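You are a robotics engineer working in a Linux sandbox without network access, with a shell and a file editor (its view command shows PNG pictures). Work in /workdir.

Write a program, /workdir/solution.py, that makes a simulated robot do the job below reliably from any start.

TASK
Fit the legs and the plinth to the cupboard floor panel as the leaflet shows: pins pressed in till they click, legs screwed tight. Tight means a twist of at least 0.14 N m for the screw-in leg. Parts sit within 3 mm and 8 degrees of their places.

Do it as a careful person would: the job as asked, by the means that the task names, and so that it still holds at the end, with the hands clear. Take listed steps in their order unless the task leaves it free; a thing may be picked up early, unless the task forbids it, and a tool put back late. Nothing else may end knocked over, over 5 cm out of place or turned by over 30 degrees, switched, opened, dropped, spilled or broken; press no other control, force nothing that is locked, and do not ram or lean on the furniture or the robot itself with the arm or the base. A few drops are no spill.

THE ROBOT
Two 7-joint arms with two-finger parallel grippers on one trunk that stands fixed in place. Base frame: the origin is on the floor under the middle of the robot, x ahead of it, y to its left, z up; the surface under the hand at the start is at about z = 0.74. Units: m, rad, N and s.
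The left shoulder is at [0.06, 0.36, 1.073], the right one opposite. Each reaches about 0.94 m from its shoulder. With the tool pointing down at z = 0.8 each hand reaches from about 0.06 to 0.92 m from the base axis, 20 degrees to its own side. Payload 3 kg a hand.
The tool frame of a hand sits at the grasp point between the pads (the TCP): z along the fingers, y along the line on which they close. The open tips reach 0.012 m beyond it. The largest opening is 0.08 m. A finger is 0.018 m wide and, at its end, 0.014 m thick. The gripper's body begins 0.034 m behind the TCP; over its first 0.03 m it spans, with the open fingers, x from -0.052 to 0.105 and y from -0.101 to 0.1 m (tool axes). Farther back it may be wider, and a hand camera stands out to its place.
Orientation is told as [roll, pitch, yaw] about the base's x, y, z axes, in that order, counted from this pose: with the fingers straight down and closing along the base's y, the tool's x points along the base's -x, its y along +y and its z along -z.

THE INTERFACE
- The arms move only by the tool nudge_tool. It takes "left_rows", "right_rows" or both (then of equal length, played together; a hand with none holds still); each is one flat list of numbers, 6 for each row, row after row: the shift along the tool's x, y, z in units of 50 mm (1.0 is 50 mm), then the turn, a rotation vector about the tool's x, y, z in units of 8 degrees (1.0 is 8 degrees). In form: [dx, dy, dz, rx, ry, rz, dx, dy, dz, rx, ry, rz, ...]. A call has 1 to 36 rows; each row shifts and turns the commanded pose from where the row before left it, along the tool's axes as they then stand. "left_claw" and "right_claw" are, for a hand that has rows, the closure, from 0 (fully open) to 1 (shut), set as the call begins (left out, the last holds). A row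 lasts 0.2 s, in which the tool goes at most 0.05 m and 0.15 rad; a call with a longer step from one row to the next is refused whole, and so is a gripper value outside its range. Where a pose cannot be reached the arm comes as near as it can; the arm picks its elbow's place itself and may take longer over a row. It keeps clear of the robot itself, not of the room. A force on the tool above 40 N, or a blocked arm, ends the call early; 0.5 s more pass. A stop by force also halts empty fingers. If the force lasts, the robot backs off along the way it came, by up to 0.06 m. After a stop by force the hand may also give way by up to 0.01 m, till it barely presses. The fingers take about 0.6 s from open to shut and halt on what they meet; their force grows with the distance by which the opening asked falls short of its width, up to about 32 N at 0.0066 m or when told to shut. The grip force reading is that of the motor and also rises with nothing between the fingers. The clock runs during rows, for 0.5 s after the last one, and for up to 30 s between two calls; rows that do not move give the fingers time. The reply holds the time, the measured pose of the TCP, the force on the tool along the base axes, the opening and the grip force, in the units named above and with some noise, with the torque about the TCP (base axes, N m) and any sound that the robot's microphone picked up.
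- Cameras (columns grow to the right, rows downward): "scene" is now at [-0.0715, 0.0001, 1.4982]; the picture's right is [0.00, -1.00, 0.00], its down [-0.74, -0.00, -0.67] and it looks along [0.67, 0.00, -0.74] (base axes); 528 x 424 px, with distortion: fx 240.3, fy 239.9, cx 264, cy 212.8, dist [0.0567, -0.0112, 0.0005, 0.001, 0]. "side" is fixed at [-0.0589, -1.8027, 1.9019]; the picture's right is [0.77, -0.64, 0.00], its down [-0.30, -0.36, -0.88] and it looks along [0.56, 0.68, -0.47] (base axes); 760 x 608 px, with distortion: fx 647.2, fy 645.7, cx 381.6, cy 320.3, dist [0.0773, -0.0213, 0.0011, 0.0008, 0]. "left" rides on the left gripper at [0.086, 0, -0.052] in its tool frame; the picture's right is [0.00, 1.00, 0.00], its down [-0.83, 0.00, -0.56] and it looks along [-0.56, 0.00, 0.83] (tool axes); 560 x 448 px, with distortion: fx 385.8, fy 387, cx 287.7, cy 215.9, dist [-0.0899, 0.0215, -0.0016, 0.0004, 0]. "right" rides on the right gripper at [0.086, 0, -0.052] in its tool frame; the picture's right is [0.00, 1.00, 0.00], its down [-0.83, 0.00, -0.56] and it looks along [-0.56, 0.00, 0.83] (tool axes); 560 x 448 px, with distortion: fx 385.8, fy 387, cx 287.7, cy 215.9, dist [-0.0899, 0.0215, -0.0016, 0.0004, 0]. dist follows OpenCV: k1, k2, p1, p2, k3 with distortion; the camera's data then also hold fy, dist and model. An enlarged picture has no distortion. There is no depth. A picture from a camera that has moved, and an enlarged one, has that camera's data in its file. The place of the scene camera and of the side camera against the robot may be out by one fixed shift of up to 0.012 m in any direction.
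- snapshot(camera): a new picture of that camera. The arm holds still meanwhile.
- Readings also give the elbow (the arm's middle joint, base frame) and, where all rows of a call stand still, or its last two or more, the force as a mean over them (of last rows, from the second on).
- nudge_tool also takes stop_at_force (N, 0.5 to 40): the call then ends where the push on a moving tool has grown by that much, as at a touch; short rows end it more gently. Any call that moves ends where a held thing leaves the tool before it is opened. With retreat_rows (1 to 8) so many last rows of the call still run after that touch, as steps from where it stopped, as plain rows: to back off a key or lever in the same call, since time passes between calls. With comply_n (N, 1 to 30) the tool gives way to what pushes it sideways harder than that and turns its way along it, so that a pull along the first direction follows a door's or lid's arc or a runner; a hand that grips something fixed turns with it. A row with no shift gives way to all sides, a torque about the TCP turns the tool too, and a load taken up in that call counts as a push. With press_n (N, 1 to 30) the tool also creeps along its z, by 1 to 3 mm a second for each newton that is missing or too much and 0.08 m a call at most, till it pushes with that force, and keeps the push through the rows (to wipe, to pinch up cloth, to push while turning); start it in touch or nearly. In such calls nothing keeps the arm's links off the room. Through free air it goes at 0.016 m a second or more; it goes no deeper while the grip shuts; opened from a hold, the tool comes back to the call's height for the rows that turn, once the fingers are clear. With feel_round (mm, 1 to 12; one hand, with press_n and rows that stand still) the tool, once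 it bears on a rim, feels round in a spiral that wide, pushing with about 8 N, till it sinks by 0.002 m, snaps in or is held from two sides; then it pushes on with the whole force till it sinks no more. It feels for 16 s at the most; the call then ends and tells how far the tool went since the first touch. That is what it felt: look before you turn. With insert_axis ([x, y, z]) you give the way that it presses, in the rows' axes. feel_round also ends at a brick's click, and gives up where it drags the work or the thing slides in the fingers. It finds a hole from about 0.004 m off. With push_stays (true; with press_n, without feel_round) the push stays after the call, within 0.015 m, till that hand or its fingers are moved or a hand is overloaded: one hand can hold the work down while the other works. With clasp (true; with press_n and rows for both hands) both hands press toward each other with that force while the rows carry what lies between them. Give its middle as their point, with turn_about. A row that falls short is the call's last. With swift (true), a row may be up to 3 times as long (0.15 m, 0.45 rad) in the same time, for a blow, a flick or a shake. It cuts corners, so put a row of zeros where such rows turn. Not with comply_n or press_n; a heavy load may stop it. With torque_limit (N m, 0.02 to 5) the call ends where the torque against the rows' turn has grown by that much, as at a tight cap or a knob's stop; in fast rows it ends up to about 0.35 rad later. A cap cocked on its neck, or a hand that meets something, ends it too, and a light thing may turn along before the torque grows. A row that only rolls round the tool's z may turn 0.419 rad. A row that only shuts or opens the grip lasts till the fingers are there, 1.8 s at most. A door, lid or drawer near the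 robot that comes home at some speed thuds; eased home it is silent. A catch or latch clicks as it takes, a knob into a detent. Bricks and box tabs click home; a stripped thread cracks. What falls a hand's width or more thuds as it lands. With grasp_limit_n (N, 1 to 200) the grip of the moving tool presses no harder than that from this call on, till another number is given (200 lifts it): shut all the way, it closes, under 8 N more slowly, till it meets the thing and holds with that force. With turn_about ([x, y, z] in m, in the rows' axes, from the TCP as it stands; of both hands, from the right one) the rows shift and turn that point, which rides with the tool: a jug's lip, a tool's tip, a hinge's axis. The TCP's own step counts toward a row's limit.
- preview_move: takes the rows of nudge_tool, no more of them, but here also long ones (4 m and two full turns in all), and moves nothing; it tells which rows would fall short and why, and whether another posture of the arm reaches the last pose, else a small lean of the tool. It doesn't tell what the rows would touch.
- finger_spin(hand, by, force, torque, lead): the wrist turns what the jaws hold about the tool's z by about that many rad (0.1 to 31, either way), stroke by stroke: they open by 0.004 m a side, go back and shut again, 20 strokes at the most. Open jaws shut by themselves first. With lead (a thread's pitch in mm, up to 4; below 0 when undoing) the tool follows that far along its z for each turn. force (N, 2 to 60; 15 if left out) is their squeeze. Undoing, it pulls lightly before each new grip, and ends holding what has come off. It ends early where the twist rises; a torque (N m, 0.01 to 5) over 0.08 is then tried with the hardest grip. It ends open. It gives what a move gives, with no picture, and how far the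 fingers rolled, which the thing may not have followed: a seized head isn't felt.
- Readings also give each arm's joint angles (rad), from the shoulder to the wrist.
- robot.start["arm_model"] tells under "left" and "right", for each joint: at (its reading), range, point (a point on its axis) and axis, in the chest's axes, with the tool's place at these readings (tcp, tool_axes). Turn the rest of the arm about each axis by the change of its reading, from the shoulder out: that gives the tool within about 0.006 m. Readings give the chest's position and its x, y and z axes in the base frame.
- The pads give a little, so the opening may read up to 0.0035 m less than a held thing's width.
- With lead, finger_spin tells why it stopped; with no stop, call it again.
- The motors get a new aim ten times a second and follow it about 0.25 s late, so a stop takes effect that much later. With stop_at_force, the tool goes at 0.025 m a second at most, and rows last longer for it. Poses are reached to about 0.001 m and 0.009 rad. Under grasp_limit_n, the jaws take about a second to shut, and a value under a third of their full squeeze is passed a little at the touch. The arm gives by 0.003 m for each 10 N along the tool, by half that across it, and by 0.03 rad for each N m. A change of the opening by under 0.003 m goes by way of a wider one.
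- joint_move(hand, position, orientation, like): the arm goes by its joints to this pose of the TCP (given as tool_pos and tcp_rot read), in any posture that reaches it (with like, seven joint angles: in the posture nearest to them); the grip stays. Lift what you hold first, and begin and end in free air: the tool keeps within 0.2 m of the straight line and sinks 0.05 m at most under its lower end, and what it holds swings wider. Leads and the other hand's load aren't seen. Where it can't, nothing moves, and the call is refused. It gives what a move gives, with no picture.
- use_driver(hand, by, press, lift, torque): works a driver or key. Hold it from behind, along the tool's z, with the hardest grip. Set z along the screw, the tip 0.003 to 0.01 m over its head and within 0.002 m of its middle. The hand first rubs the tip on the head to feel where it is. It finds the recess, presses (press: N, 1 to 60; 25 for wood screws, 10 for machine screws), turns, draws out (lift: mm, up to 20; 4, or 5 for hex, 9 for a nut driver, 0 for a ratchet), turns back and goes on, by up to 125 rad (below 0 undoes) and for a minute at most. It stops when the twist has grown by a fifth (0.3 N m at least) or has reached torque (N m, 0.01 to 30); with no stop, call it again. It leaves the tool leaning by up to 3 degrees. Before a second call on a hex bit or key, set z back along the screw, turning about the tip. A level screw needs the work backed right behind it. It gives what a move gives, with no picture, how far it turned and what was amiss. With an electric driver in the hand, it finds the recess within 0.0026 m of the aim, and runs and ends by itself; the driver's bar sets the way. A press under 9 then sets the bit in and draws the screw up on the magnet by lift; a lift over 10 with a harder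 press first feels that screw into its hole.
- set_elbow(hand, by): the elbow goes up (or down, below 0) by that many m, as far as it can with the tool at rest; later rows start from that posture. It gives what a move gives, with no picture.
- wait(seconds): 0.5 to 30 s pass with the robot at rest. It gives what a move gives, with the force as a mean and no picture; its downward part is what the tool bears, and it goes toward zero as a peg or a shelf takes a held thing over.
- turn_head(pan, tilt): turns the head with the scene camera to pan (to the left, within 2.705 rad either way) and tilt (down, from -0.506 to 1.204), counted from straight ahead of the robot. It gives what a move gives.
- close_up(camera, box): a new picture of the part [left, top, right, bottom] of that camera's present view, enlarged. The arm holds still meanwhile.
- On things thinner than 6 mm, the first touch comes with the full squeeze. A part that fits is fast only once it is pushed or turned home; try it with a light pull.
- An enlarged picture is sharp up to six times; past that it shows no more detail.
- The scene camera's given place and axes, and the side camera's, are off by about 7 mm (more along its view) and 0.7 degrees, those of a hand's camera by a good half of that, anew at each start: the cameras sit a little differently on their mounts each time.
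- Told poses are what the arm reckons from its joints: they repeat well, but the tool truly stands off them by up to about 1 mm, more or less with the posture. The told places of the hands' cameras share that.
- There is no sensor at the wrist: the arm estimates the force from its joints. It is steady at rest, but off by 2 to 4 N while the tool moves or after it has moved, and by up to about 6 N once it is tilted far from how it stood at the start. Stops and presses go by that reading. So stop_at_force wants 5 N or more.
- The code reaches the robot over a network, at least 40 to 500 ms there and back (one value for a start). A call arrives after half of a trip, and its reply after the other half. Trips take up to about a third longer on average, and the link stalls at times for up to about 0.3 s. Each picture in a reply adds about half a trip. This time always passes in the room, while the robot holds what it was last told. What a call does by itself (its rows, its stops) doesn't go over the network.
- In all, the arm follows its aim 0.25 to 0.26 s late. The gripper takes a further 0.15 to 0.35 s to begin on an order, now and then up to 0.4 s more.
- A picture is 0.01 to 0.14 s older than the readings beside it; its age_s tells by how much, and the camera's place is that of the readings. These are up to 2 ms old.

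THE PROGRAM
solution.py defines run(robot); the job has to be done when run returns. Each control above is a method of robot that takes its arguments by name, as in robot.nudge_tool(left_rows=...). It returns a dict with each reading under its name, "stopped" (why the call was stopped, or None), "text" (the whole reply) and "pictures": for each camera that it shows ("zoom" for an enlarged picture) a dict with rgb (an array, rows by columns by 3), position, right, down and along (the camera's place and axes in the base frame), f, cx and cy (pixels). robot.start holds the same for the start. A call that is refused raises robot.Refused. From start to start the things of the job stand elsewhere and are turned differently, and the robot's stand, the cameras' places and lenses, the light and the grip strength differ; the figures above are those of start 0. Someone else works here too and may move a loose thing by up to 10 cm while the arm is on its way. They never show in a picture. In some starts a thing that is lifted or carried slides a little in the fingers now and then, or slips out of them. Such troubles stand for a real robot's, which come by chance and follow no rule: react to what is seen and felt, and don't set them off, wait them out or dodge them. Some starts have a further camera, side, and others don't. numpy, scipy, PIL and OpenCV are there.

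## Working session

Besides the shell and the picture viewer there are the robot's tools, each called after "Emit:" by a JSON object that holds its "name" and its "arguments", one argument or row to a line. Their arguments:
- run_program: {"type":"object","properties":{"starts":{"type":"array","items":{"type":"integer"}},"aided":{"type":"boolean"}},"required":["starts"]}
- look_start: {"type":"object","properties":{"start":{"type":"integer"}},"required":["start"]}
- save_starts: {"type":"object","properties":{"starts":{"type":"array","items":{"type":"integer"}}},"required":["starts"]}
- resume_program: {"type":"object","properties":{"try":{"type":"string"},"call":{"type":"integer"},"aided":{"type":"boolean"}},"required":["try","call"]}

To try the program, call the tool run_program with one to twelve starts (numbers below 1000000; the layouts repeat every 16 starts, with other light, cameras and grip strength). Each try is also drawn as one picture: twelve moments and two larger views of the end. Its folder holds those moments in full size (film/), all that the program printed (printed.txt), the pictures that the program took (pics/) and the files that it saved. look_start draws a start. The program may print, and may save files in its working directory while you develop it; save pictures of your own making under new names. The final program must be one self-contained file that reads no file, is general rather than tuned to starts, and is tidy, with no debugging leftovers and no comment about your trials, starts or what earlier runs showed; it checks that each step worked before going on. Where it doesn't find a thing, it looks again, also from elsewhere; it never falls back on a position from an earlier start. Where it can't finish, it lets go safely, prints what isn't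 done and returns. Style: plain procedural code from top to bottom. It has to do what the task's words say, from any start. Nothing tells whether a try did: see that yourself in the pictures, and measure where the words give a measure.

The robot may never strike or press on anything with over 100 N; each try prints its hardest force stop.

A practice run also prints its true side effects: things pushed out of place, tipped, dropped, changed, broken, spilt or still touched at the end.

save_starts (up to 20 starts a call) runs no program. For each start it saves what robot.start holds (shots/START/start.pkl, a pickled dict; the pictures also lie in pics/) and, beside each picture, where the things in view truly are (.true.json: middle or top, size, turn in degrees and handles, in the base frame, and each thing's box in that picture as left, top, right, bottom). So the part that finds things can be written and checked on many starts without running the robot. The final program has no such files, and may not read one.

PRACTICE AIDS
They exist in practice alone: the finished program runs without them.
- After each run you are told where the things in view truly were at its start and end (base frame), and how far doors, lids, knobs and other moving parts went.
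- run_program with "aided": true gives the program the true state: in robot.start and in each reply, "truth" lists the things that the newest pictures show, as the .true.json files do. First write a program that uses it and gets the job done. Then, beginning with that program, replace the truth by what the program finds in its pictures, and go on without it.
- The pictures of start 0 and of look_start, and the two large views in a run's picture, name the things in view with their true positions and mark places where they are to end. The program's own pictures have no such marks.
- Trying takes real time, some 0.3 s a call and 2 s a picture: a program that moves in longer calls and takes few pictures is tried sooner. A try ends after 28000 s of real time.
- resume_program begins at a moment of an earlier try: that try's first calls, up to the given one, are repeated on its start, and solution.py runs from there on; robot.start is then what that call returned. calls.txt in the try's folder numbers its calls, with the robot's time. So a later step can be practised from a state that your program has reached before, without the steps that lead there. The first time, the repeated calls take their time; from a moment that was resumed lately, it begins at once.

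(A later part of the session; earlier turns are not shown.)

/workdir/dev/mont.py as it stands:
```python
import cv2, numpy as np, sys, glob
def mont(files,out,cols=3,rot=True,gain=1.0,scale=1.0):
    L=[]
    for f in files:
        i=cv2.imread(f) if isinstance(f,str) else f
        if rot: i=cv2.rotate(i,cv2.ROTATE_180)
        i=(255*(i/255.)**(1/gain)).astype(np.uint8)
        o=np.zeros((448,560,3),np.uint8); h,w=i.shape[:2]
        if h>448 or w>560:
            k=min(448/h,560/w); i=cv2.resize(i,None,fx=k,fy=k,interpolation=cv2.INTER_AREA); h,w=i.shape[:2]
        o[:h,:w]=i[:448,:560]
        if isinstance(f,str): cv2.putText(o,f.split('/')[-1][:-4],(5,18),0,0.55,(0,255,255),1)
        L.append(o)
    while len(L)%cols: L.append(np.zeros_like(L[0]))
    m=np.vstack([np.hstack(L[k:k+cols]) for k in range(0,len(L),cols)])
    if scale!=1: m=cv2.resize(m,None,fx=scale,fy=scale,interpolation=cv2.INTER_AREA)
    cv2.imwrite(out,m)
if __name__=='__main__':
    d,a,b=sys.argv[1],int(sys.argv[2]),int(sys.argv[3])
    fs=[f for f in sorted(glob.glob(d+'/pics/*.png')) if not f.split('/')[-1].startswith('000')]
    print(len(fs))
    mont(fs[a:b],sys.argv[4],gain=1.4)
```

```bash
cd /workdir && ls && ls src dev runs && wc -l src/*.py dev/*.py && cat src/a_head.py src/b_shape.py
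```

```text
dev
pics
runs
shots
solution.py
src
start0
v
dev:
base0.py
cal0.py
cal15.pkl
common.py
meas.py
meas2.py
mont.py
showlog.py
t_ik.py
x1.py
x2.py
x3.py
x_base.py

runs:
002_start15
003_start15
004_start15
005_start15
006_start15
007_start15

src:
a_head.py
b_shape.py
c_arm.py
d_edge.py
   71 src/a_head.py
  137 src/b_shape.py
  132 src/c_arm.py
  100 src/d_edge.py
   38 dev/base0.py
   23 dev/cal0.py
    9 dev/common.py
   88 dev/meas.py
   42 dev/meas2.py
   22 dev/mont.py
    5 dev/showlog.py
    7 dev/t_ik.py
   77 dev/x1.py
   18 dev/x2.py
   43 dev/x3.py
   57 dev/x_base.py
  869 total
"""Fit sockets, pins, ring clips, legs and the plinth to the cupboard floor panel, in the leaflet's order."""
from types import SimpleNamespace as Record

import cv2
import numpy as np
from scipy import ndimage
from scipy.spatial.transform import Rotation

MM = 0.001
DEG = np.pi / 180
HANDS = ("left", "right")
UP = np.array([0.0, 0.0, 1.0])


# ---------------------------------------------------------------- poses (4 x 4 matrices)

def pose(place=(0, 0, 0), axes=None):
    T = np.eye(4)
    T[:3, 3] = place
    if axes is not None:
        T[:3, :3] = axes
    return T


def turn(axis, angle):
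    """A pose that turns about the x (0), y (1) or z (2) axis."""
    T = np.eye(4)
    i, j = (axis + 1) % 3, (axis + 2) % 3
    T[i, i] = T[j, j] = np.cos(angle)
    T[j, i] = np.sin(angle)
    T[i, j] = -T[j, i]
    return T


def step_pose(d):
    """The pose of a small step: three shifts and a rotation vector."""
    return pose(d[:3], cv2.Rodrigues(np.array(d[3:6], float))[0])


def pose_step(T):
    return np.r_[T[:3, 3], Rotation.from_matrix(T[:3, :3]).as_rotvec()]


def inverse(T):
    return pose(-T[:3, 3] @ T[:3, :3], T[:3, :3].T)


def carry(T, points):
    return np.asarray(points) @ T[:3, :3].T + T[:3, 3]


def shifted(T, by):
    return pose(T[:3, 3] + by, T[:3, :3])


def unit(v):
    return v / np.maximum(np.linalg.norm(v, axis=-1, keepdims=True), 1e-12)


def angle_between(a, b):
    return float(np.arccos(np.clip(unit(a) @ unit(b), -1, 1)))


def wrapped(angle):
    return (angle + np.pi) % (2 * np.pi) - np.pi


def heading(T):
    return float(np.arctan2(T[1, 0], T[0, 0]))


# ---------------------------------------------------------------- shapes, built of rods and blocks (given in mm)

def rod(radius, z0, z1, x=0.0, y=0.0, top_radius=None):
    r1 = radius if top_radius is None else top_radius
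    r = max(radius, r1)
    return Record(round=True, r0=radius * MM, r1=r1 * MM, axis=np.array([x, y]) * MM,
                  lo=np.array([x - r, y - r, z0]) * MM, hi=np.array([x + r, y + r, z1]) * MM)


def block(x0, x1, y0, y1, z0, z1):
    return Record(round=False, lo=np.array([x0, y0, z0]) * MM, hi=np.array([x1, y1, z1]) * MM)


def solid_gap(s, p):
    """How far the points lie outside one rod or block (below 0: inside), never overrated."""
    if not s.round:
        return np.maximum(s.lo - p, p - s.hi).max(axis=-1)
    z = p[..., 2]
    radius = s.r0 + (s.r1 - s.r0) * np.clip((z - s.lo[2]) / (s.hi[2] - s.lo[2]), 0, 1)
    aside = np.hypot(p[..., 0] - s.axis[0], p[..., 1] - s.axis[1]) - radius
    return np.maximum(aside, np.maximum(s.lo[2] - z, z - s.hi[2]))


def shape_gap(shape, p):
    gap = np.min([solid_gap(s, p) for s in shape.solids], axis=0)
    for c in shape.cuts:
        gap = np.maximum(gap, -solid_gap(c, p))
    return gap


def spread(a, b, spacing):
    n = max(int(round((b - a) / spacing)), 1)
    return a + (np.arange(n) + 0.5) * (b - a) / n


def solid_edges(s, spacing):
    """Points on the edges of one rod or block, and the edges' directions."""
    points, ways = [], []
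    if s.round:
        for r, z in ((s.r0, s.lo[2]), (s.r1, s.hi[2])):
            a = spread(0, 2 * np.pi, min(spacing / r, 0.3))
            points.append(np.c_[s.axis[0] + r * np.cos(a), s.axis[1] + r * np.sin(a), 0 * a + z])
            ways.append(np.c_[-np.sin(a), np.cos(a), 0 * a])
    else:
        for k in range(3):
            along = spread(s.lo[k], s.hi[k], spacing)
            for u in (s.lo, s.hi):
                for v in (s.lo, s.hi):
                    p = np.zeros((len(along), 3))
                    p[:, k], p[:, (k + 1) % 3], p[:, (k + 2) % 3] = along, u[(k + 1) % 3], v[(k + 2) % 3]
                    points.append(p)
                    ways.append(np.tile(np.eye(3)[k], (len(along), 1)))
    return np.vstack(points), np.vstack(ways)


def solid_skin(s, spacing):
    """Points all over the surface of one rod or block."""
    ticks = [np.linspace(a, b, int(np.ceil((b - a) / spacing)) + 1) for a, b in zip(s.lo, s.hi)]
    if s.round:
        rings = [(s.r0 + (s.r1 - s.r0) * (z - s.lo[2]) / (s.hi[2] - s.lo[2]), z) for z in ticks[2]]
        rings += [(r, z) for rim, z in (rings[0], rings[-1]) for r in np.arange(spacing / 3, rim, spacing)]
        circles = [(r, z, spread(0, 2 * np.pi, spacing / r)) for r, z in rings]
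        return np.vstack([np.c_[s.axis[0] + r * np.cos(a), s.axis[1] + r * np.sin(a), 0 * a + z]
                          for r, z, a in circles])
    faces = [[t[[0, -1]] if i == k else t for i, t in enumerate(ticks)] for k in range(3)]
    return np.vstack([np.stack(np.meshgrid(*face), -1).reshape(-1, 3) for face in faces])


def make_shape(solids, cuts=(), edge_spacing=2.0, skin_spacing=1.5):
    """A shape with its true edges (creases of the whole body) and a cloud of surface points."""
    through = [Record(**{**vars(c), "lo": c.lo - 0.2 * MM * UP, "hi": c.hi + 0.2 * MM * UP}) for c in cuts]
    shape = Record(solids=list(solids), cuts=through, spacing=edge_spacing * MM)
    every = list(solids) + list(cuts)
    points, ways = (np.vstack(a) for a in zip(*[solid_edges(s, shape.spacing) for s in every]))
    across = unit(np.cross(ways, [0.37, 0.55, 0.75]))
    a = spread(0, 2 * np.pi, np.pi / 16)[:, None, None]
    ring = points + 0.25 * MM * (np.cos(a) * across + np.sin(a) * np.cross(ways, across))
    filled = (shape_gap(shape, ring) < 0).mean(axis=0)
    crease = (abs(filled - 0.5) > 0.08) & (filled > 0.1) & (filled < 0.9)
    shape.edges, shape.ways, shape.convex = points[crease], ways[crease], filled[crease] < 0.5
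    skin = np.vstack([solid_skin(s, skin_spacing * MM) for s in every])
    shape.skin = skin[abs(shape_gap(shape, skin)) < 0.05 * MM]
    shape.lo, shape.hi = shape.skin.min(axis=0), shape.skin.max(axis=0)
    shape.middle = (shape.lo + shape.hi) / 2
    shape.radius = np.linalg.norm(shape.skin - shape.middle, axis=1).max()
    return shape


def ray_span(s, start, way):
    """Where rays enter and leave one rod or block."""
    way = np.where(abs(way) < 1e-9, 1e-9, way)
    a, b = (s.lo - start) / way, (s.hi - start) / way
    enter, leave = np.minimum(a, b).max(axis=1), np.maximum(a, b).min(axis=1)
    if s.round:
        off, flat = start[:, :2] - s.axis, way[:, :2]
        square, mixed = (flat ** 2).sum(axis=1), (off * flat).sum(axis=1)
        root = np.sqrt(np.maximum(mixed ** 2 - square * ((off ** 2).sum(axis=1) - min(s.r0, s.r1) ** 2), 0))
        enter, leave = np.maximum(enter, (-mixed - root) / square), np.minimum(leave, (root - mixed) / square)
    return enter, leave


def hidden_by(shape, points, eye, least=0.6 * MM):
    """Which points the shape hides from the eye; all in the shape's frame."""
    reach = np.linalg.norm(eye - points, axis=1)
    way = (eye - points) / reach[:, None]
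    cuts = [ray_span(c, points, way) for c in shape.cuts]
    hidden = np.zeros(len(points), bool)
    for s in shape.solids:
        enter, leave = ray_span(s, points, way)
        enter, leave = np.maximum(enter, 0), np.minimum(leave, reach)
        through = leave - enter
        for a, b in cuts:
            through -= np.maximum(np.minimum(leave, b) - np.maximum(enter, a), 0)
        hidden |= through > least
    return hidden


def visible_edges(shape, eye):
    """The creases and the rods' outlines that an eye sees: points and directions, in the shape's frame."""
    points, ways = [shape.edges], [shape.ways]
    for s in shape.solids:
        if s.round and s.hi[2] - s.lo[2] > 3 * MM:
            off, slope = eye[:2] - s.axis, (s.r1 - s.r0) / (s.hi[2] - s.lo[2])
            cosine = (s.r0 + slope * (eye[2] - s.lo[2])) / max(np.hypot(*off), 1e-9)
            if abs(cosine) < 0.95:
                z = spread(s.lo[2], s.hi[2], shape.spacing / 2)
                r = s.r0 + slope * (z - s.lo[2])
                for a in np.arctan2(off[1], off[0]) + np.array([-1, 1]) * np.arccos(cosine):
                    p = np.c_[s.axis[0] + r * np.cos(a), s.axis[1] + r * np.sin(a), z]
                    p = p[abs(shape_gap(shape, p)) < 0.05 * MM]
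                    points.append(p)
                    ways.append(np.tile(unit(np.array([slope * np.cos(a), slope * np.sin(a), 1])), (len(p), 1)))
    points, ways = np.vstack(points), np.vstack(ways)
    seen = ~hidden_by(shape, points, eye) & (abs((unit(eye - points) * ways).sum(axis=1)) < 0.95)
    return points[seen], ways[seen]
```

```bash
cd /workdir && cat src/c_arm.py src/d_edge.py dev/common.py dev/x_base.py
```

```text
# ---------------------------------------------------------------- the arms: reach, paths and calls

DOWNWARD = turn(1, np.pi)


def told_tool(reply, hand):
    axes = Rotation.from_euler("xyz", reply[hand + "_tcp_rot"]).as_matrix() @ DOWNWARD[:3, :3]
    return pose(reply[hand + "_tool_pos"], axes)


def told_camera(picture):
    u, _, vt = np.linalg.svd(np.c_[picture["right"], picture["down"], picture["along"]])
    return pose(picture["position"], u @ vt)


def make_arm(robot, hand):
    start, model = robot.start, robot.start["arm_model"][hand]
    chest = pose(start["chest position"], np.array(start["chest axes"]).T)
    tool = told_tool(start, hand)
    return Record(robot=robot, hand=hand, tool=tool, aim=tool, joints=np.array(start[hand + "_joint angles"]),
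                  opening=start[hand + "_opening"], force=np.zeros(3), held=None,
                  lens=inverse(tool) @ told_camera(start["pictures"][hand]), picture=start["pictures"][hand],
                  mount=np.eye(4), bench=np.eye(4), white=np.zeros(3),
                  at=np.array(model["at"]), limits=np.array(model["range"]),
                  points=carry(chest, model["point"]), axes=unit(np.array(model["axis"]) @ chest[:3, :3].T),
                  tool_at=chest @ pose(model["tcp"], np.array(model["tool_axes"]).T))


def forward(arm, joints):
    """For many sets of joint angles: the tool's poses, and each joint's place and axis."""
    n = len(joints)
    R, p = np.tile(np.eye(3), (n, 1, 1)), np.zeros((n, 3))
    places, axes = np.zeros((n, 7, 3)), np.zeros((n, 7, 3))
    for i in range(7):
        places[:, i], axes[:, i] = R @ arm.points[i] + p, R @ arm.axes[i]
        K = np.cross(np.eye(3), arm.axes[i])
        angle = (joints[:, i] - arm.at[i])[:, None, None]
        R = R @ (np.eye(3) + np.sin(angle) * K + (1 - np.cos(angle)) * (K @ K))
        p = places[:, i] - R @ arm.points[i]
    tools = np.tile(np.eye(4), (n, 1, 1))
    tools[:, :3, :3], tools[:, :3, 3] = R @ arm.tool_at[:3, :3], R @ arm.tool_at[:3, 3] + p
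    return tools, places, axes


def lean_and_yaw(tools):
    """Split orientations into a yaw of the downward tool and the lean (a rotation vector) that follows it."""
    z = tools[..., :3, 2]
    lean = unit(np.cross(-UP, z)) * np.arccos(np.clip(-z[..., 2:], -1, 1))
    x = Rotation.from_rotvec(-lean).apply(np.array(tools[..., :3, 0]))
    return lean, np.arctan2(-x[..., 1], -x[..., 0])


def bearing(arm, tools):
    """The direction from the shoulder to the wrist."""
    wrist = tools[..., :3, 3] - 0.2 * tools[..., :3, 2] - arm.points[0]
    return np.arctan2(wrist[..., 1], wrist[..., 0])


def solve_joints(arm, tools):
    """Joint angles (elbow up) for many tool poses, and how easy each is: below 0 it is out of reach."""
    low, high = arm.limits.T
    swing = bearing(arm, tools) - bearing(arm, arm.tool_at)
    roll = lean_and_yaw(tools)[1] - lean_and_yaw(arm.tool_at)[1] - swing
    joints = np.tile(arm.at, (len(tools), 1))
    joints[:, 0] += np.sign(arm.axes[0, 2]) * swing
    middle = (low[6] + high[6]) / 2
    joints[:, 6] = middle + wrapped(joints[:, 6] + np.sign(arm.axes[6, 2]) * roll - middle)
    give = np.array([1, 1, 0.25, 1, 1, 1, 1])
    for _ in range(22):
        now, places, axes = forward(arm, joints)
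        error = np.c_[tools[:, :3, 3] - now[:, :3, 3],
                      0.3 * Rotation.from_matrix(tools[:, :3, :3] @ now[:, :3, :3].transpose(0, 2, 1)).as_rotvec()]
        J = np.concatenate([np.cross(axes, now[:, None, :3, 3] - places), 0.3 * axes], axis=2) * give[:, None]
        change = give * (J @ np.linalg.solve(J.transpose(0, 2, 1) @ J + 2e-4 * np.eye(6), error[..., None]))[..., 0]
        joints = joints + change / np.maximum(abs(change).max(axis=1, keepdims=True) / 0.4, 1)
        joints[:, 3] = np.clip(joints[:, 3], 0.55, high[3] + 0.2)
    ease = np.minimum(joints - low, high - joints).min(axis=1) - 0.12
    ease = np.minimum(ease, joints[:, 3] - 0.72)
    return joints, np.where(np.linalg.norm(error, axis=1) < 1 * MM, ease, -1.0)


def reach_path(arm, stops, step=0.045):
    """Tool poses from the present aim through the stops, rolling the way that the wrist's range allows."""
    tools = np.array([arm.aim] + list(stops))
    leans, yaws = lean_and_yaw(tools)
    rolls = np.r_[arm.joints[6], solve_joints(arm, tools[1:])[0][:, 6]] * np.sign(arm.axes[6, 2])
    path = []
    for i in range(len(stops)):
        yaw = wrapped(yaws[i + 1] - yaws[i])
        if abs(yaw) > 0.5:
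            expected = rolls[i + 1] - rolls[i] + bearing(arm, tools[i + 1]) - bearing(arm, tools[i])
            yaw = expected + wrapped(yaw - expected)
        shift, lean = tools[i + 1, :3, 3] - tools[i, :3, 3], leans[i + 1] - leans[i]
        count = int(max(np.linalg.norm(shift) / step, (abs(yaw) + np.linalg.norm(lean)) / 0.14)) + 1
        for s in np.arange(1, count + 1) / count:
            path.append(step_pose(np.r_[tools[i, :3, 3] + s * shift, leans[i] + s * lean])
                        @ turn(2, yaws[i] + s * yaw) @ DOWNWARD)
    return path


def as_rows(start, path):
    steps = [pose_step(inverse(a) @ b) for a, b in zip([start] + path, path)]
    return [float(x) for d in steps for x in np.r_[d[:3] / 0.05, d[3:] / (8 * DEG)]]


def take_readings(arm, reply):
    arm.tool, arm.joints = told_tool(reply, arm.hand), np.array(reply[arm.hand + "_joint angles"])
    arm.opening, arm.force = reply[arm.hand + "_opening"], np.array(reply[arm.hand + "_wrist_force"])
    return reply


def pose_gap(a, b):
    """The distance and the angle between two poses."""
    d = pose_step(inverse(a) @ b)
    return np.linalg.norm(d[:3]), np.linalg.norm(d[3:])


def follow(arm, path, claw=None, **options):
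    """Send the tool along a path (told base frame). The reply also says whether it arrived."""
    if claw is not None:
        options[arm.hand + "_claw"] = float(np.clip(claw, 0, 1))
    for k in range(0, len(path), 36):
        part = path[k:k + 36]
        reply = take_readings(arm, arm.robot.nudge_tool(**{arm.hand + "_rows": as_rows(arm.aim, part)}, **options))
        distance, angle = pose_gap(part[-1], arm.tool)
        reply["arrived"] = not reply["stopped"] and distance < 4 * MM and angle < 0.03
        arm.aim = part[-1] if reply["arrived"] and "press_n" not in options else arm.tool
        if not reply["arrived"]:
            break
    return reply


# ---------------------------------------------------------------- fitting a shape to the edges in pictures

def camera_pose(view):
    return view.told @ view.mount


def to_pixels(view, q):
    """Pixels of points that are given in the camera's frame."""
    return view.f * q[..., :2] / np.maximum(q[..., 2:], 0.01) + view.centre


def project(view, points):
    return to_pixels(view, carry(inverse(camera_pose(view)), points))


def in_frame(view, uv, border=2):
    rows, columns = view.rgb.shape[:2]
    return (uv[..., 0] > border) & (uv[..., 0] < columns - 1 - border) & \
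           (uv[..., 1] > border) & (uv[..., 1] < rows - 1 - border)


def sample(image, uv):
    uv = uv.astype(np.float32)
    return cv2.remap(image, uv[..., 0], uv[..., 1], cv2.INTER_LINEAR, borderMode=cv2.BORDER_REPLICATE)


def match_edges(shape, T, view, reach, screens):
    """For each edge point that the view should show, the three best steps in colour across the edge."""
    camera = camera_pose(view)
    seen_as = inverse(camera) @ T
    points, ways = visible_edges(shape, inverse(seen_as)[:3, 3])
    keep = in_frame(view, to_pixels(view, carry(seen_as, points)), 4)
    for screen, at in list(screens) + view.fingers:
        local = inverse(at)
        keep &= ~hidden_by(screen, carry(local @ T, points), carry(local, camera[:3, 3]))
    if keep.sum() < 6:
        return None
    points, ways = points[keep], ways[keep]
    q = carry(seen_as, points)
    uv = to_pixels(view, q)
    along = unit(to_pixels(view, carry(seen_as, points + 0.1 * MM * ways)) - uv)
    normal = np.c_[-along[:, 1], along[:, 0]]
    pixel = float(np.median(q[:, 2])) / view.f
    pitch = max(reach / pixel / 14, 0.7)
    count = max(int(reach / pixel / pitch), 3) + 2
    offsets = np.arange(-count, count + 1) * pitch
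    line = uv[:, None] + offsets[None, :, None] * normal[:, None]
    breadth = min(0.6 * MM / pixel, 4.0)
    profile = np.mean([sample(view.tones, line + k * breadth * along[:, None]) for k in (-1, -0.5, 0, 0.5, 1)], axis=0)
    change = np.linalg.norm(profile[:, 2:] - profile[:, :-2], axis=2)
    before, here, after = change[:, :-2], change[:, 1:-1], change[:, 2:]
    peaks = np.where((here >= before) & (here > after), here, 0)
    best = np.argsort(-peaks, axis=1)[:, :3]
    a, b, c, height = (np.take_along_axis(m, best, axis=1) for m in (before, here, after, peaks))
    where = offsets[2:-2][best] + pitch * np.clip(0.5 * (a - c) / np.minimum(a - 2 * b + c, -1e-9), -0.5, 0.5)
    floor = 2.5 * np.percentile(change, 30) + 0.01
    strength = np.clip(height / floor - 0.8, 0, None)
    return Record(view=view, points=points, normal=normal, pixel=pixel, strength=strength / (1 + strength),
                  target=(uv * normal).sum(axis=1)[:, None] + where)


def edge_terms(match, T, width):
    """Weights, misfits (pixels) and their slopes for a step of the thing and for a step of the camera."""
    view = match.view
    seen_as = inverse(camera_pose(view)) @ T
    q = carry(seen_as, match.points)
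    misfit = (to_pixels(view, q) * match.normal).sum(axis=1)[:, None] - match.target
    scale = max(width / match.pixel, 0.7)
    belief = match.strength * np.exp(-0.5 * (misfit / scale) ** 2)
    total = belief.sum(axis=1)
    weight = total / (total + 0.15) * match.strength.max(axis=1) / (1 + (0.15 * MM / match.pixel) ** 2)
    slope = view.f / q[:, 2:] * np.c_[match.normal, -(match.normal * q[:, :2]).sum(axis=1) / q[:, 2]]
    own = slope @ seen_as[:3, :3]
    return Record(weight=weight, misfit=(belief * misfit).sum(axis=1) / (total + 1e-12), support=belief.max(axis=1),
                  by_thing=np.c_[own, np.cross(match.points, own)], by_camera=-np.c_[slope, np.cross(q, slope)])


def fit_pose(shape, T, views, reaches=(4, 2.5, 1.5, 1, 0.7), screens=(), sure=None):
    """Move the pose till the shape's edges lie on those in the views. Gives the pose and the share of edges met.

    reaches: how far (mm) each round looks for edges. screens: shapes that may stand in front.
    sure: the spread (m, rad) of the given pose along its six ways, where something is known about it.
    """
    given, matches = T, []
    stiffness = np.zeros(6) if sure is None else 4 / np.asarray(sure) ** 2
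    damping = 1 / np.r_[[10 * MM] * 3, [0.3] * 3] ** 2
    for reach in reaches:
        matches = [m for m in (match_edges(shape, T, v, reach * MM, screens) for v in views) if m]
        if not matches:
            return T, 0.0
        for width in (0.6, 0.45, 0.3):
            normal, right = np.diag(stiffness + damping), stiffness * pose_step(inverse(given) @ T)
            for t in (edge_terms(m, T, width * reach * MM) for m in matches):
                normal += t.by_thing.T * t.weight @ t.by_thing
                right += t.by_thing.T * t.weight @ t.misfit
            T = T @ step_pose(-np.linalg.solve(normal, right))
    support = np.concatenate([edge_terms(m, T, 0.4 * MM).support for m in matches])
    return T, float(np.minimum(support / 0.5, 1).mean())


import sys,pickle,glob,json,time,os
import numpy as np, cv2
np.set_printoptions(precision=4,suppress=True,linewidth=200)
sys.path.insert(0,'/workdir/dev')
from mont import mont
def load(names):
    g={}
    exec(compile(''.join(open(f'/workdir/src/{n}.py').read() for n in names),'sol','exec'),g)
    return g
import pickle,time
LOG=[]
def say(*a): print(*a)
def mkview(arm,p):
    tones=cv2.GaussianBlur(np.log(p['rgb'].astype(np.float32)+25),(0,0),0.8)
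    told=told_camera(p);tool=told@inverse(arm.lens);o=arm.opening/2/MM
    F=make_shape([block(-10,10,o,o+16,-9,13),block(-10,10,-o-16,-o,-9,13),block(-11,11,o,o+27,-40,-9),block(-11,11,-o-27,-o,-40,-9)],edge_spacing=20,skin_spacing=20)
    return Record(rgb=p['rgb'],tones=tones,f=p['f'],centre=np.array([p['cx'],p['cy']]),told=told,mount=arm.mount,fingers=[(F,tool)],tool=tool)
def zoom(arm,t,size,tag=''):
    q=carry(inverse(arm.tool@arm.lens@arm.mount),t);P=arm.picture
    uv=cv2.projectPoints(q[None],np.zeros(3),np.zeros(3),np.array([[P['f'],0,P['cx']],[0,P['fy'],P['cy']],[0,0,1]]),P['dist'])[0].ravel()
    w=min(P['f']*size/q[2]/2,279)
    u=np.clip(uv[0],w,560-w);v=np.clip(uv[1],w*.8,448-w*.8)
    r=arm.robot.close_up(camera=arm.hand,box=[float(u-w),float(v-w*.8),float(u+w),float(v+w*.8)])
    p=r['pictures']['zoom'];LOG.append((tag,arm.hand,p,arm.opening,r.get('truth')));pickle.dump(LOG,open('log.pkl','wb'))
    v=mkview(arm,p);v.truth=r.get('truth');return v
def brief(arm,r,tag=''):
    h=arm.hand
    extra={k:v for k,v in r.items() if not k.startswith(('left_','right_','chest','head','text','pictures','truth','left j','right j'))}
    print(tag,h,np.round(arm.tool[:3,3]*1000,1),r[h+'_tcp_rot'],'F',r[h+'_wrist_force'],'M',r[h+'_wrist_torque'],'o',r[h+'_opening'],r[h+'_finger_force'],extra)
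    return r
def go(arm,T,step=0.045,**kw):
    r=follow(arm,reach_path(arm,[T],step),**kw);return brief(arm,r,'go err %s'%np.round((arm.tool[:3,3]-T[:3,3])*1000,1))
def stay(arm,n=3,**kw): return brief(arm,follow(arm,[arm.aim]*n,**kw),'stay')
def down(p,yaw=0,pitch=0): return pose(p)@turn(2,yaw)@turn(1,pitch)@DOWNWARD
def exact(arm,T):
    for i in range(3):
        e=pose_step(inverse(arm.tool)@T)
        if np.linalg.norm(e[:3])<0.3*MM and np.linalg.norm(e[3:])<0.004: break
        r=follow(arm,reach_path(arm,[arm.aim@step_pose(e)]));print('   exact',np.round(pose_step(inverse(arm.tool)@T)*1000,1))
def tr(v,name):
    for t in v.truth or []:
        if name in t['name']: print('    truth',t['name'],t['centre'],t['yaw'],t['tilt'])
SOCKET=make_shape([rod(27.8,0,4.3),rod(19,4.3,32),rod(19,32,33,top_radius=18),rod(7,-12,0),block(20,46.6,-10.8,10.8,0,4.3),block(17,25.6,-4.5,4.5,1,15.4)],[rod(13.5,8,33),rod(4.5,0,4.3,37)])
CLIP=make_shape([rod(23.7,0,13.2),block(-46,-21,-8.9,8.9,0,13.2)],[rod(19.65,0,13.2),rod(4.25,0,13.2,-38),block(15,30,-5.1,5.1,0,13.2)])
PIN=make_shape([rod(6.95,0,11.6),rod(3.8,-16,0)],edge_spacing=1)
LEG=make_shape([rod(27.1,56,66.5),rod(15.9,2,56),rod(17.3,0,2),rod(10.5,-21.5,0)],[rod(19.5,66,66.5)])
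PANEL=make_shape([block(-127,103.3,-149.7,149.7,-18,0)],[rod(r,-18,0,x,y) for y in(-104.7,104.7) for x,r in((-61.4,7.5),(61.4,7.5),(-24.5,3.9),(24.5,3.9))],edge_spacing=6,skin_spacing=20)
def arms15(robot):
    L,R=make_arm(robot,'left'),make_arm(robot,'right')
    L.mount=step_pose(np.array([-0.1159,1.9734,-6.3478,-3.6788,-8.0309,1.8438])*MM);L.bench=step_pose(np.array([591.397,-19.4793,759.6364,-0.5145,2.1624,-10.3266])*MM)
    R.mount=step_pose(np.array([1.2906,-1.0423,1.8838,-4.7381,2.7472,-0.0487])*MM);R.bench=step_pose(np.array([591.9643,-20.3491,757.8894,-0.6875,2.1845,-2.6546])*MM)
    return L,R
def pick(arm,shape,T,z,yaw,op,size=0.1):
    go(arm,down(T[:3,3]+[0,0,0.11],yaw),claw=0)
    v=zoom(arm,T[:3,3],size,'pre');T,q=fit_pose(shape,T,[v],sure=[.01,.01,.002,.05,.05,.3]);print('pre',pose_step(T),q)
    g=down(carry(T,[0,0,z]),yaw)
    go(arm,shifted(g,[0,0,0.03]),claw=1-op/0.08);go(arm,g,step=0.01);exact(arm,g)
    stay(arm,1,claw=1);G=inverse(arm.tool)@T
    go(arm,shifted(g,[0,0,0.03]),step=0.01);go(arm,shifted(g,[0,0,0.11]))
    return inhand(arm,shape,G,size)
def inhand(arm,shape,G,size,screens=()):
    v=zoom(arm,carry(arm.tool@G,shape.middle),size,'held');T,q=fit_pose(shape,v.tool@G,[v],screens=screens,sure=[.003]*3+[.1]*3)
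    G2=inverse(v.tool)@T;print('held',np.round(pose_step(inverse(G)@G2)*1000,1),q,'in tool',np.round(G2[:3,3]*1000,1));return G2
def upright(G,goal):
    # least turn of the tool for a round part
    return goal
```

```bash
cd /workdir && ls start0/pics shots shots/0 shots/0/pics v | head -120; cat dev/mont.py; cat dev/x1.py; cat dev/x3.py
```

```text
shots:
0
1
10
11
12
13
14
15
2
3
4
5
6
7
8
9

shots/0:
pics
start.pkl

shots/0/pics:
000_left.json
000_left.png
000_left.true.json
000_right.json
000_right.png
000_right.true.json
000_scene.json
000_scene.png
000_scene.true.json
000_side.json
000_side.png
000_side.true.json

start0/pics:
000_left.json
000_left.png
000_right.json
000_right.png
000_scene.json
000_scene.png
000_side.json
000_side.png

v:
a.png
b.png
c.png
scenes.png
import cv2, numpy as np, sys, glob
def mont(files,out,cols=3,rot=True,gain=1.0,scale=1.0):
    L=[]
    for f in files:
        i=cv2.imread(f) if isinstance(f,str) else f
        if rot: i=cv2.rotate(i,cv2.ROTATE_180)
        i=(255*(i/255.)**(1/gain)).astype(np.uint8)
        o=np.zeros((448,560,3),np.uint8); h,w=i.shape[:2]
        if h>448 or w>560:
            k=min(448/h,560/w); i=cv2.resize(i,None,fx=k,fy=k,interpolation=cv2.INTER_AREA); h,w=i.shape[:2]
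        o[:h,:w]=i[:448,:560]
        if isinstance(f,str): cv2.putText(o,f.split('/')[-1][:-4],(5,18),0,0.55,(0,255,255),1)
        L.append(o)
    while len(L)%cols: L.append(np.zeros_like(L[0]))
    m=np.vstack([np.hstack(L[k:k+cols]) for k in range(0,len(L),cols)])
    if scale!=1: m=cv2.resize(m,None,fx=scale,fy=scale,interpolation=cv2.INTER_AREA)
    cv2.imwrite(out,m)
if __name__=='__main__':
    d,a,b=sys.argv[1],int(sys.argv[2]),int(sys.argv[3])
    fs=[f for f in sorted(glob.glob(d+'/pics/*.png')) if not f.split('/')[-1].startswith('000')]
    print(len(fs))
    mont(fs[a:b],sys.argv[4],gain=1.4)
def sock(L,c,yaw,hole,flip,gy):
    a=(yaw+90)*DEG
    T=pose(np.array([c[0],c[1],c[2]-0.0225+0.012+0.001])-0.0095*np.array([np.cos(a),np.sin(a),0]))@turn(2,a)
    G=pick(L,SOCKET,T,0.026,gy,0.055)
    goal=L.bench@pose(hole)@turn(2,flip)
    go(L,shifted(goal,[0,0,0.1])@inverse(G))
    go(L,shifted(goal,[0,0,0.02])@inverse(G),step=0.02)
    G=inhand(L,SOCKET,G,0.11)
    h=shifted(goal,[0,0,0.016])@inverse(G);go(L,h);exact(L,h)
    go(L,L.aim@pose([0,0,0.018]),step=0.004,stop_at_force=8)
    print('socket z over goal',(inverse(goal)@L.tool@G)[:3,3]*1000)
    stay(L,6,press_n=20)
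    print('socket z over goal',(inverse(goal)@L.tool@G)[:3,3]*1000)
    stay(L,1,claw=0.3)
    go(L,shifted(L.aim,[0,0,0.1]),claw=0.3)
    v=zoom(L,goal[:3,3],0.12,'placed');T,q=fit_pose(SOCKET,goal,[v]);print('placed',pose_step(inverse(goal)@T)*1000,q);tr(v,'socket')
    return T
def pinit(R,c,hole,gy,ty):
    G=pick(R,PIN,pose([c[0],c[1],0.756]),0.010,gy,0.035,0.06)
    goal=R.bench@pose(hole)
    def tool(dz):
        t=down([0,0,0],ty);ax=(t@G)[:3,2];t=step_pose(np.r_[0,0,0,np.cross(ax,UP)])@t
        return shifted(t,goal[:3,3]+[0,0,dz]-(t@G)[:3,3])
    go(R,tool(0.11));go(R,tool(0.025),step=0.02)
    G=inhand(R,PIN,G,0.07)
    v=zoom(R,goal[:3,3],0.11,'target')
    S=goal@turn(2,np.pi if hole[0]>0 else 0)@pose([-0.037,0,-0.0043]);S2,q=fit_pose(SOCKET,S,[v],screens=[(PIN,v.tool@G)]);print('target',pose_step(inverse(S)@S2)*1000,q)
    goal=pose(carry(S2,[0.037,0,0.0043]))
    h=tool(0.019);go(R,h);exact(R,h)
    go(R,R.aim@pose([0,0,0.021]),step=0.004,stop_at_force=8)
    print('pin over goal',(inverse(goal)@R.tool@G)[:3,3]*1000)
    for f in (12,20,28):
        stay(R,6,press_n=f)
        print('pin over goal',(inverse(goal)@R.tool@G)[:3,3]*1000)
    stay(R,1,claw=0.6)
    go(R,shifted(R.aim,[0,0,0.1]))
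    v=zoom(R,goal[:3,3],0.08,'placed');tr(v,'pin')
def run(robot):
    L,R=arms15(robot)
    go(R,down([0.35,-0.42,1.05],0))
    sock(L,[0.582,0.199,0.767],-84,[-0.0614,0.1047,0],0,0)
    go(L,down([0.35,0.42,1.05],0))
    pinit(R,[0.74,-0.301],[-0.0245,0.1047,0.0043],0,np.pi*0+0.2)
    go(R,down([0.35,-0.42,1.05],0))
    a=135*DEG
    T=pose(np.array([0.683,0.197,0.7415])+0.011*np.array([np.cos(a),np.sin(a),0]))@turn(2,a)
    T=pose([0.7757,0.2558,0.7412])@turn(2,-1.559)
    G=pick(L,CLIP,T,0.014,-1.559,0.065)
    goal=L.bench@pose([-0.0614,0.1047,0.0045])
    go(L,shifted(goal,[0,0,0.11])@inverse(G));go(L,shifted(goal,[0,0,0.04])@inverse(G),step=0.02)
    G=inhand(L,CLIP,G,0.11)
    h=shifted(goal,[0,0,0.033])@inverse(G);go(L,h);exact(L,h)
    go(L,L.aim@pose([0,0,0.035]),step=0.004,stop_at_force=8)
    print('clip over goal',(inverse(goal)@L.tool@G)[:3,3]*1000)
    for f in (10,20):
        stay(L,6,press_n=f)
        print('clip over goal',(inverse(goal)@L.tool@G)[:3,3]*1000)
    stay(L,1,claw=0.15)
    go(L,shifted(L.aim,[0,0,0.1]))
    v=zoom(L,goal[:3,3],0.12,'placed');tr(v,'clip')
    go(L,down([0.35,0.42,1.05],0))
    G=pick(R,LEG,pose([0.613,-0.192,0.7615]),0.062,0,0.075,0.14)
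    goal=R.bench@pose([-0.0614,0.1047,0.033])
    def tool(dz):
        t=down([0,0,0],0.5);ax=(t@G)[:3,2];t=step_pose(np.r_[0,0,0,np.cross(ax,UP)])@t
        return shifted(t,goal[:3,3]+[0,0,dz]-(t@G)[:3,3])
    go(R,tool(0.09));go(R,tool(0.03),step=0.02)
    G=inhand(R,LEG,G,0.14)
    h=tool(0.026);go(R,h);exact(R,h)
    go(R,R.aim@pose([0,0,0.026]),step=0.004,stop_at_force=8)
    print('leg over goal',(inverse(goal)@R.tool@G)[:3,3]*1000)
    zoom(R,goal[:3,3],0.1,'leg in')
    for i in range(4):
        r=take_readings(R,robot.finger_spin(hand='right',by=12,force=20,torque=0.25,lead=3));R.aim=R.tool;brief(R,r,'spin')
        print('leg over goal',(inverse(goal)@R.tool@G)[:3,3]*1000)
        v=zoom(R,goal[:3,3],0.1,'leg in');tr(v,'screw')
        if 'twist' in r['text'] or r['stopped']: break
def resumed(robot,s=15):
    st=pickle.load(open(f'/workdir/shots/{s}/start.pkl','rb'))
    L,R=arms15(Record(start=st))
    r=robot.wait(seconds=0.5)
    for a in (L,R): a.robot=robot;take_readings(a,r);a.aim=a.tool
    return L,R
def odd(r): print('    TEXT',[l for l in r['text'].split('\n') if not l.startswith(('left_','right_','chest','head','time','left j','right j'))])
def tr1(v,name,c):
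    print('   truth',[(t['centre'],t['yaw'],t['tilt']) for t in v.truth if name in t['name'] and np.hypot(t['centre'][0]-c[0],t['centre'][1]-c[1])<0.03])
def run(robot):
    L,R=resumed(robot)
    goal=L.bench@pose([-0.0614,0.1047,0])
    # turn the socket square
    go(L,down(goal[:3,3]+[0,0,0.1],-1.57),claw=0.3)
    v=zoom(L,goal[:3,3],0.12);T,q=fit_pose(SOCKET,goal@turn(2,-0.1),[v]);e=pose_step(inverse(goal)@T);print(e*1000,q);tr1(v,'socket',goal[:3,3])
    g=down(T[:3,3]+[0,0,0.026],-1.57);go(L,g,step=0.02);stay(L,1,claw=1)
    odd(go(L,pose(g[:3,3])@turn(2,-e[5])@pose(-g[:3,3])@g));stay(L,1,claw=0.3);go(L,shifted(g,[0,0,0.08]))
    v=zoom(L,goal[:3,3],0.12);T,q=fit_pose(SOCKET,goal,[v]);e=pose_step(inverse(goal)@T);print(e*1000,q);tr1(v,'socket',goal[:3,3])
    go(L,down([0.35,0.42,1.05],0))
    G=pick(R,PIN,pose([0.74,-0.301,0.756]),0.012,0,0.035,0.06)
    goal=R.bench@pose([-0.0245,0.1047,0.0043])
    G[:3,:3]=inverse(down([0,0,0],0))[:3,:3]
    def tool(dz):
        t=down([0,0,0],0.0)
        return shifted(t,goal[:3,3]+[0,0,dz]-(t@G)[:3,3])
    go(R,tool(0.11));go(R,tool(0.02),step=0.02)
    for i in range(3): stay(R,2)
    for dz in np.arange(0.017,-0.008,-0.002):
        r=go(R,tool(dz));odd(r);r=stay(R,2);print('   dz',dz,(inverse(goal)@R.tool@G)[:3,3]*1000)
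        if R.force[2]>30: break
    v=zoom(R,goal[:3,3],0.08,'placed');tr1(v,'pin',goal[:3,3])
    go(R,shifted(R.tool,[0,0,0.002]));stay(R,2)
    go(R,shifted(R.aim,[0,0,0.002]));stay(R,2)
    stay(R,1,claw=0.6)
    go(R,shifted(R.aim,[0,0,0.02]));stay(R,1,claw=1)
    v=zoom(R,goal[:3,3],0.08,'placed');tr1(v,'pin',goal[:3,3])
    t=down(goal[:3,3]+[0,0,0.032],0);go(R,t)
    odd(go(R,shifted(t,[0,0,-0.012]),step=0.004,stop_at_force=6))
    for f in (15,22,30):
        odd(stay(R,8,press_n=f))
        v=zoom(R,goal[:3,3],0.08,'placed');tr1(v,'pin',goal[:3,3])
    stay(R,2);stay(R,2)
    go(R,shifted(R.aim,[0,0,0.02]));stay(R,2);go(R,shifted(R.aim,[0,0,0.02]))
```

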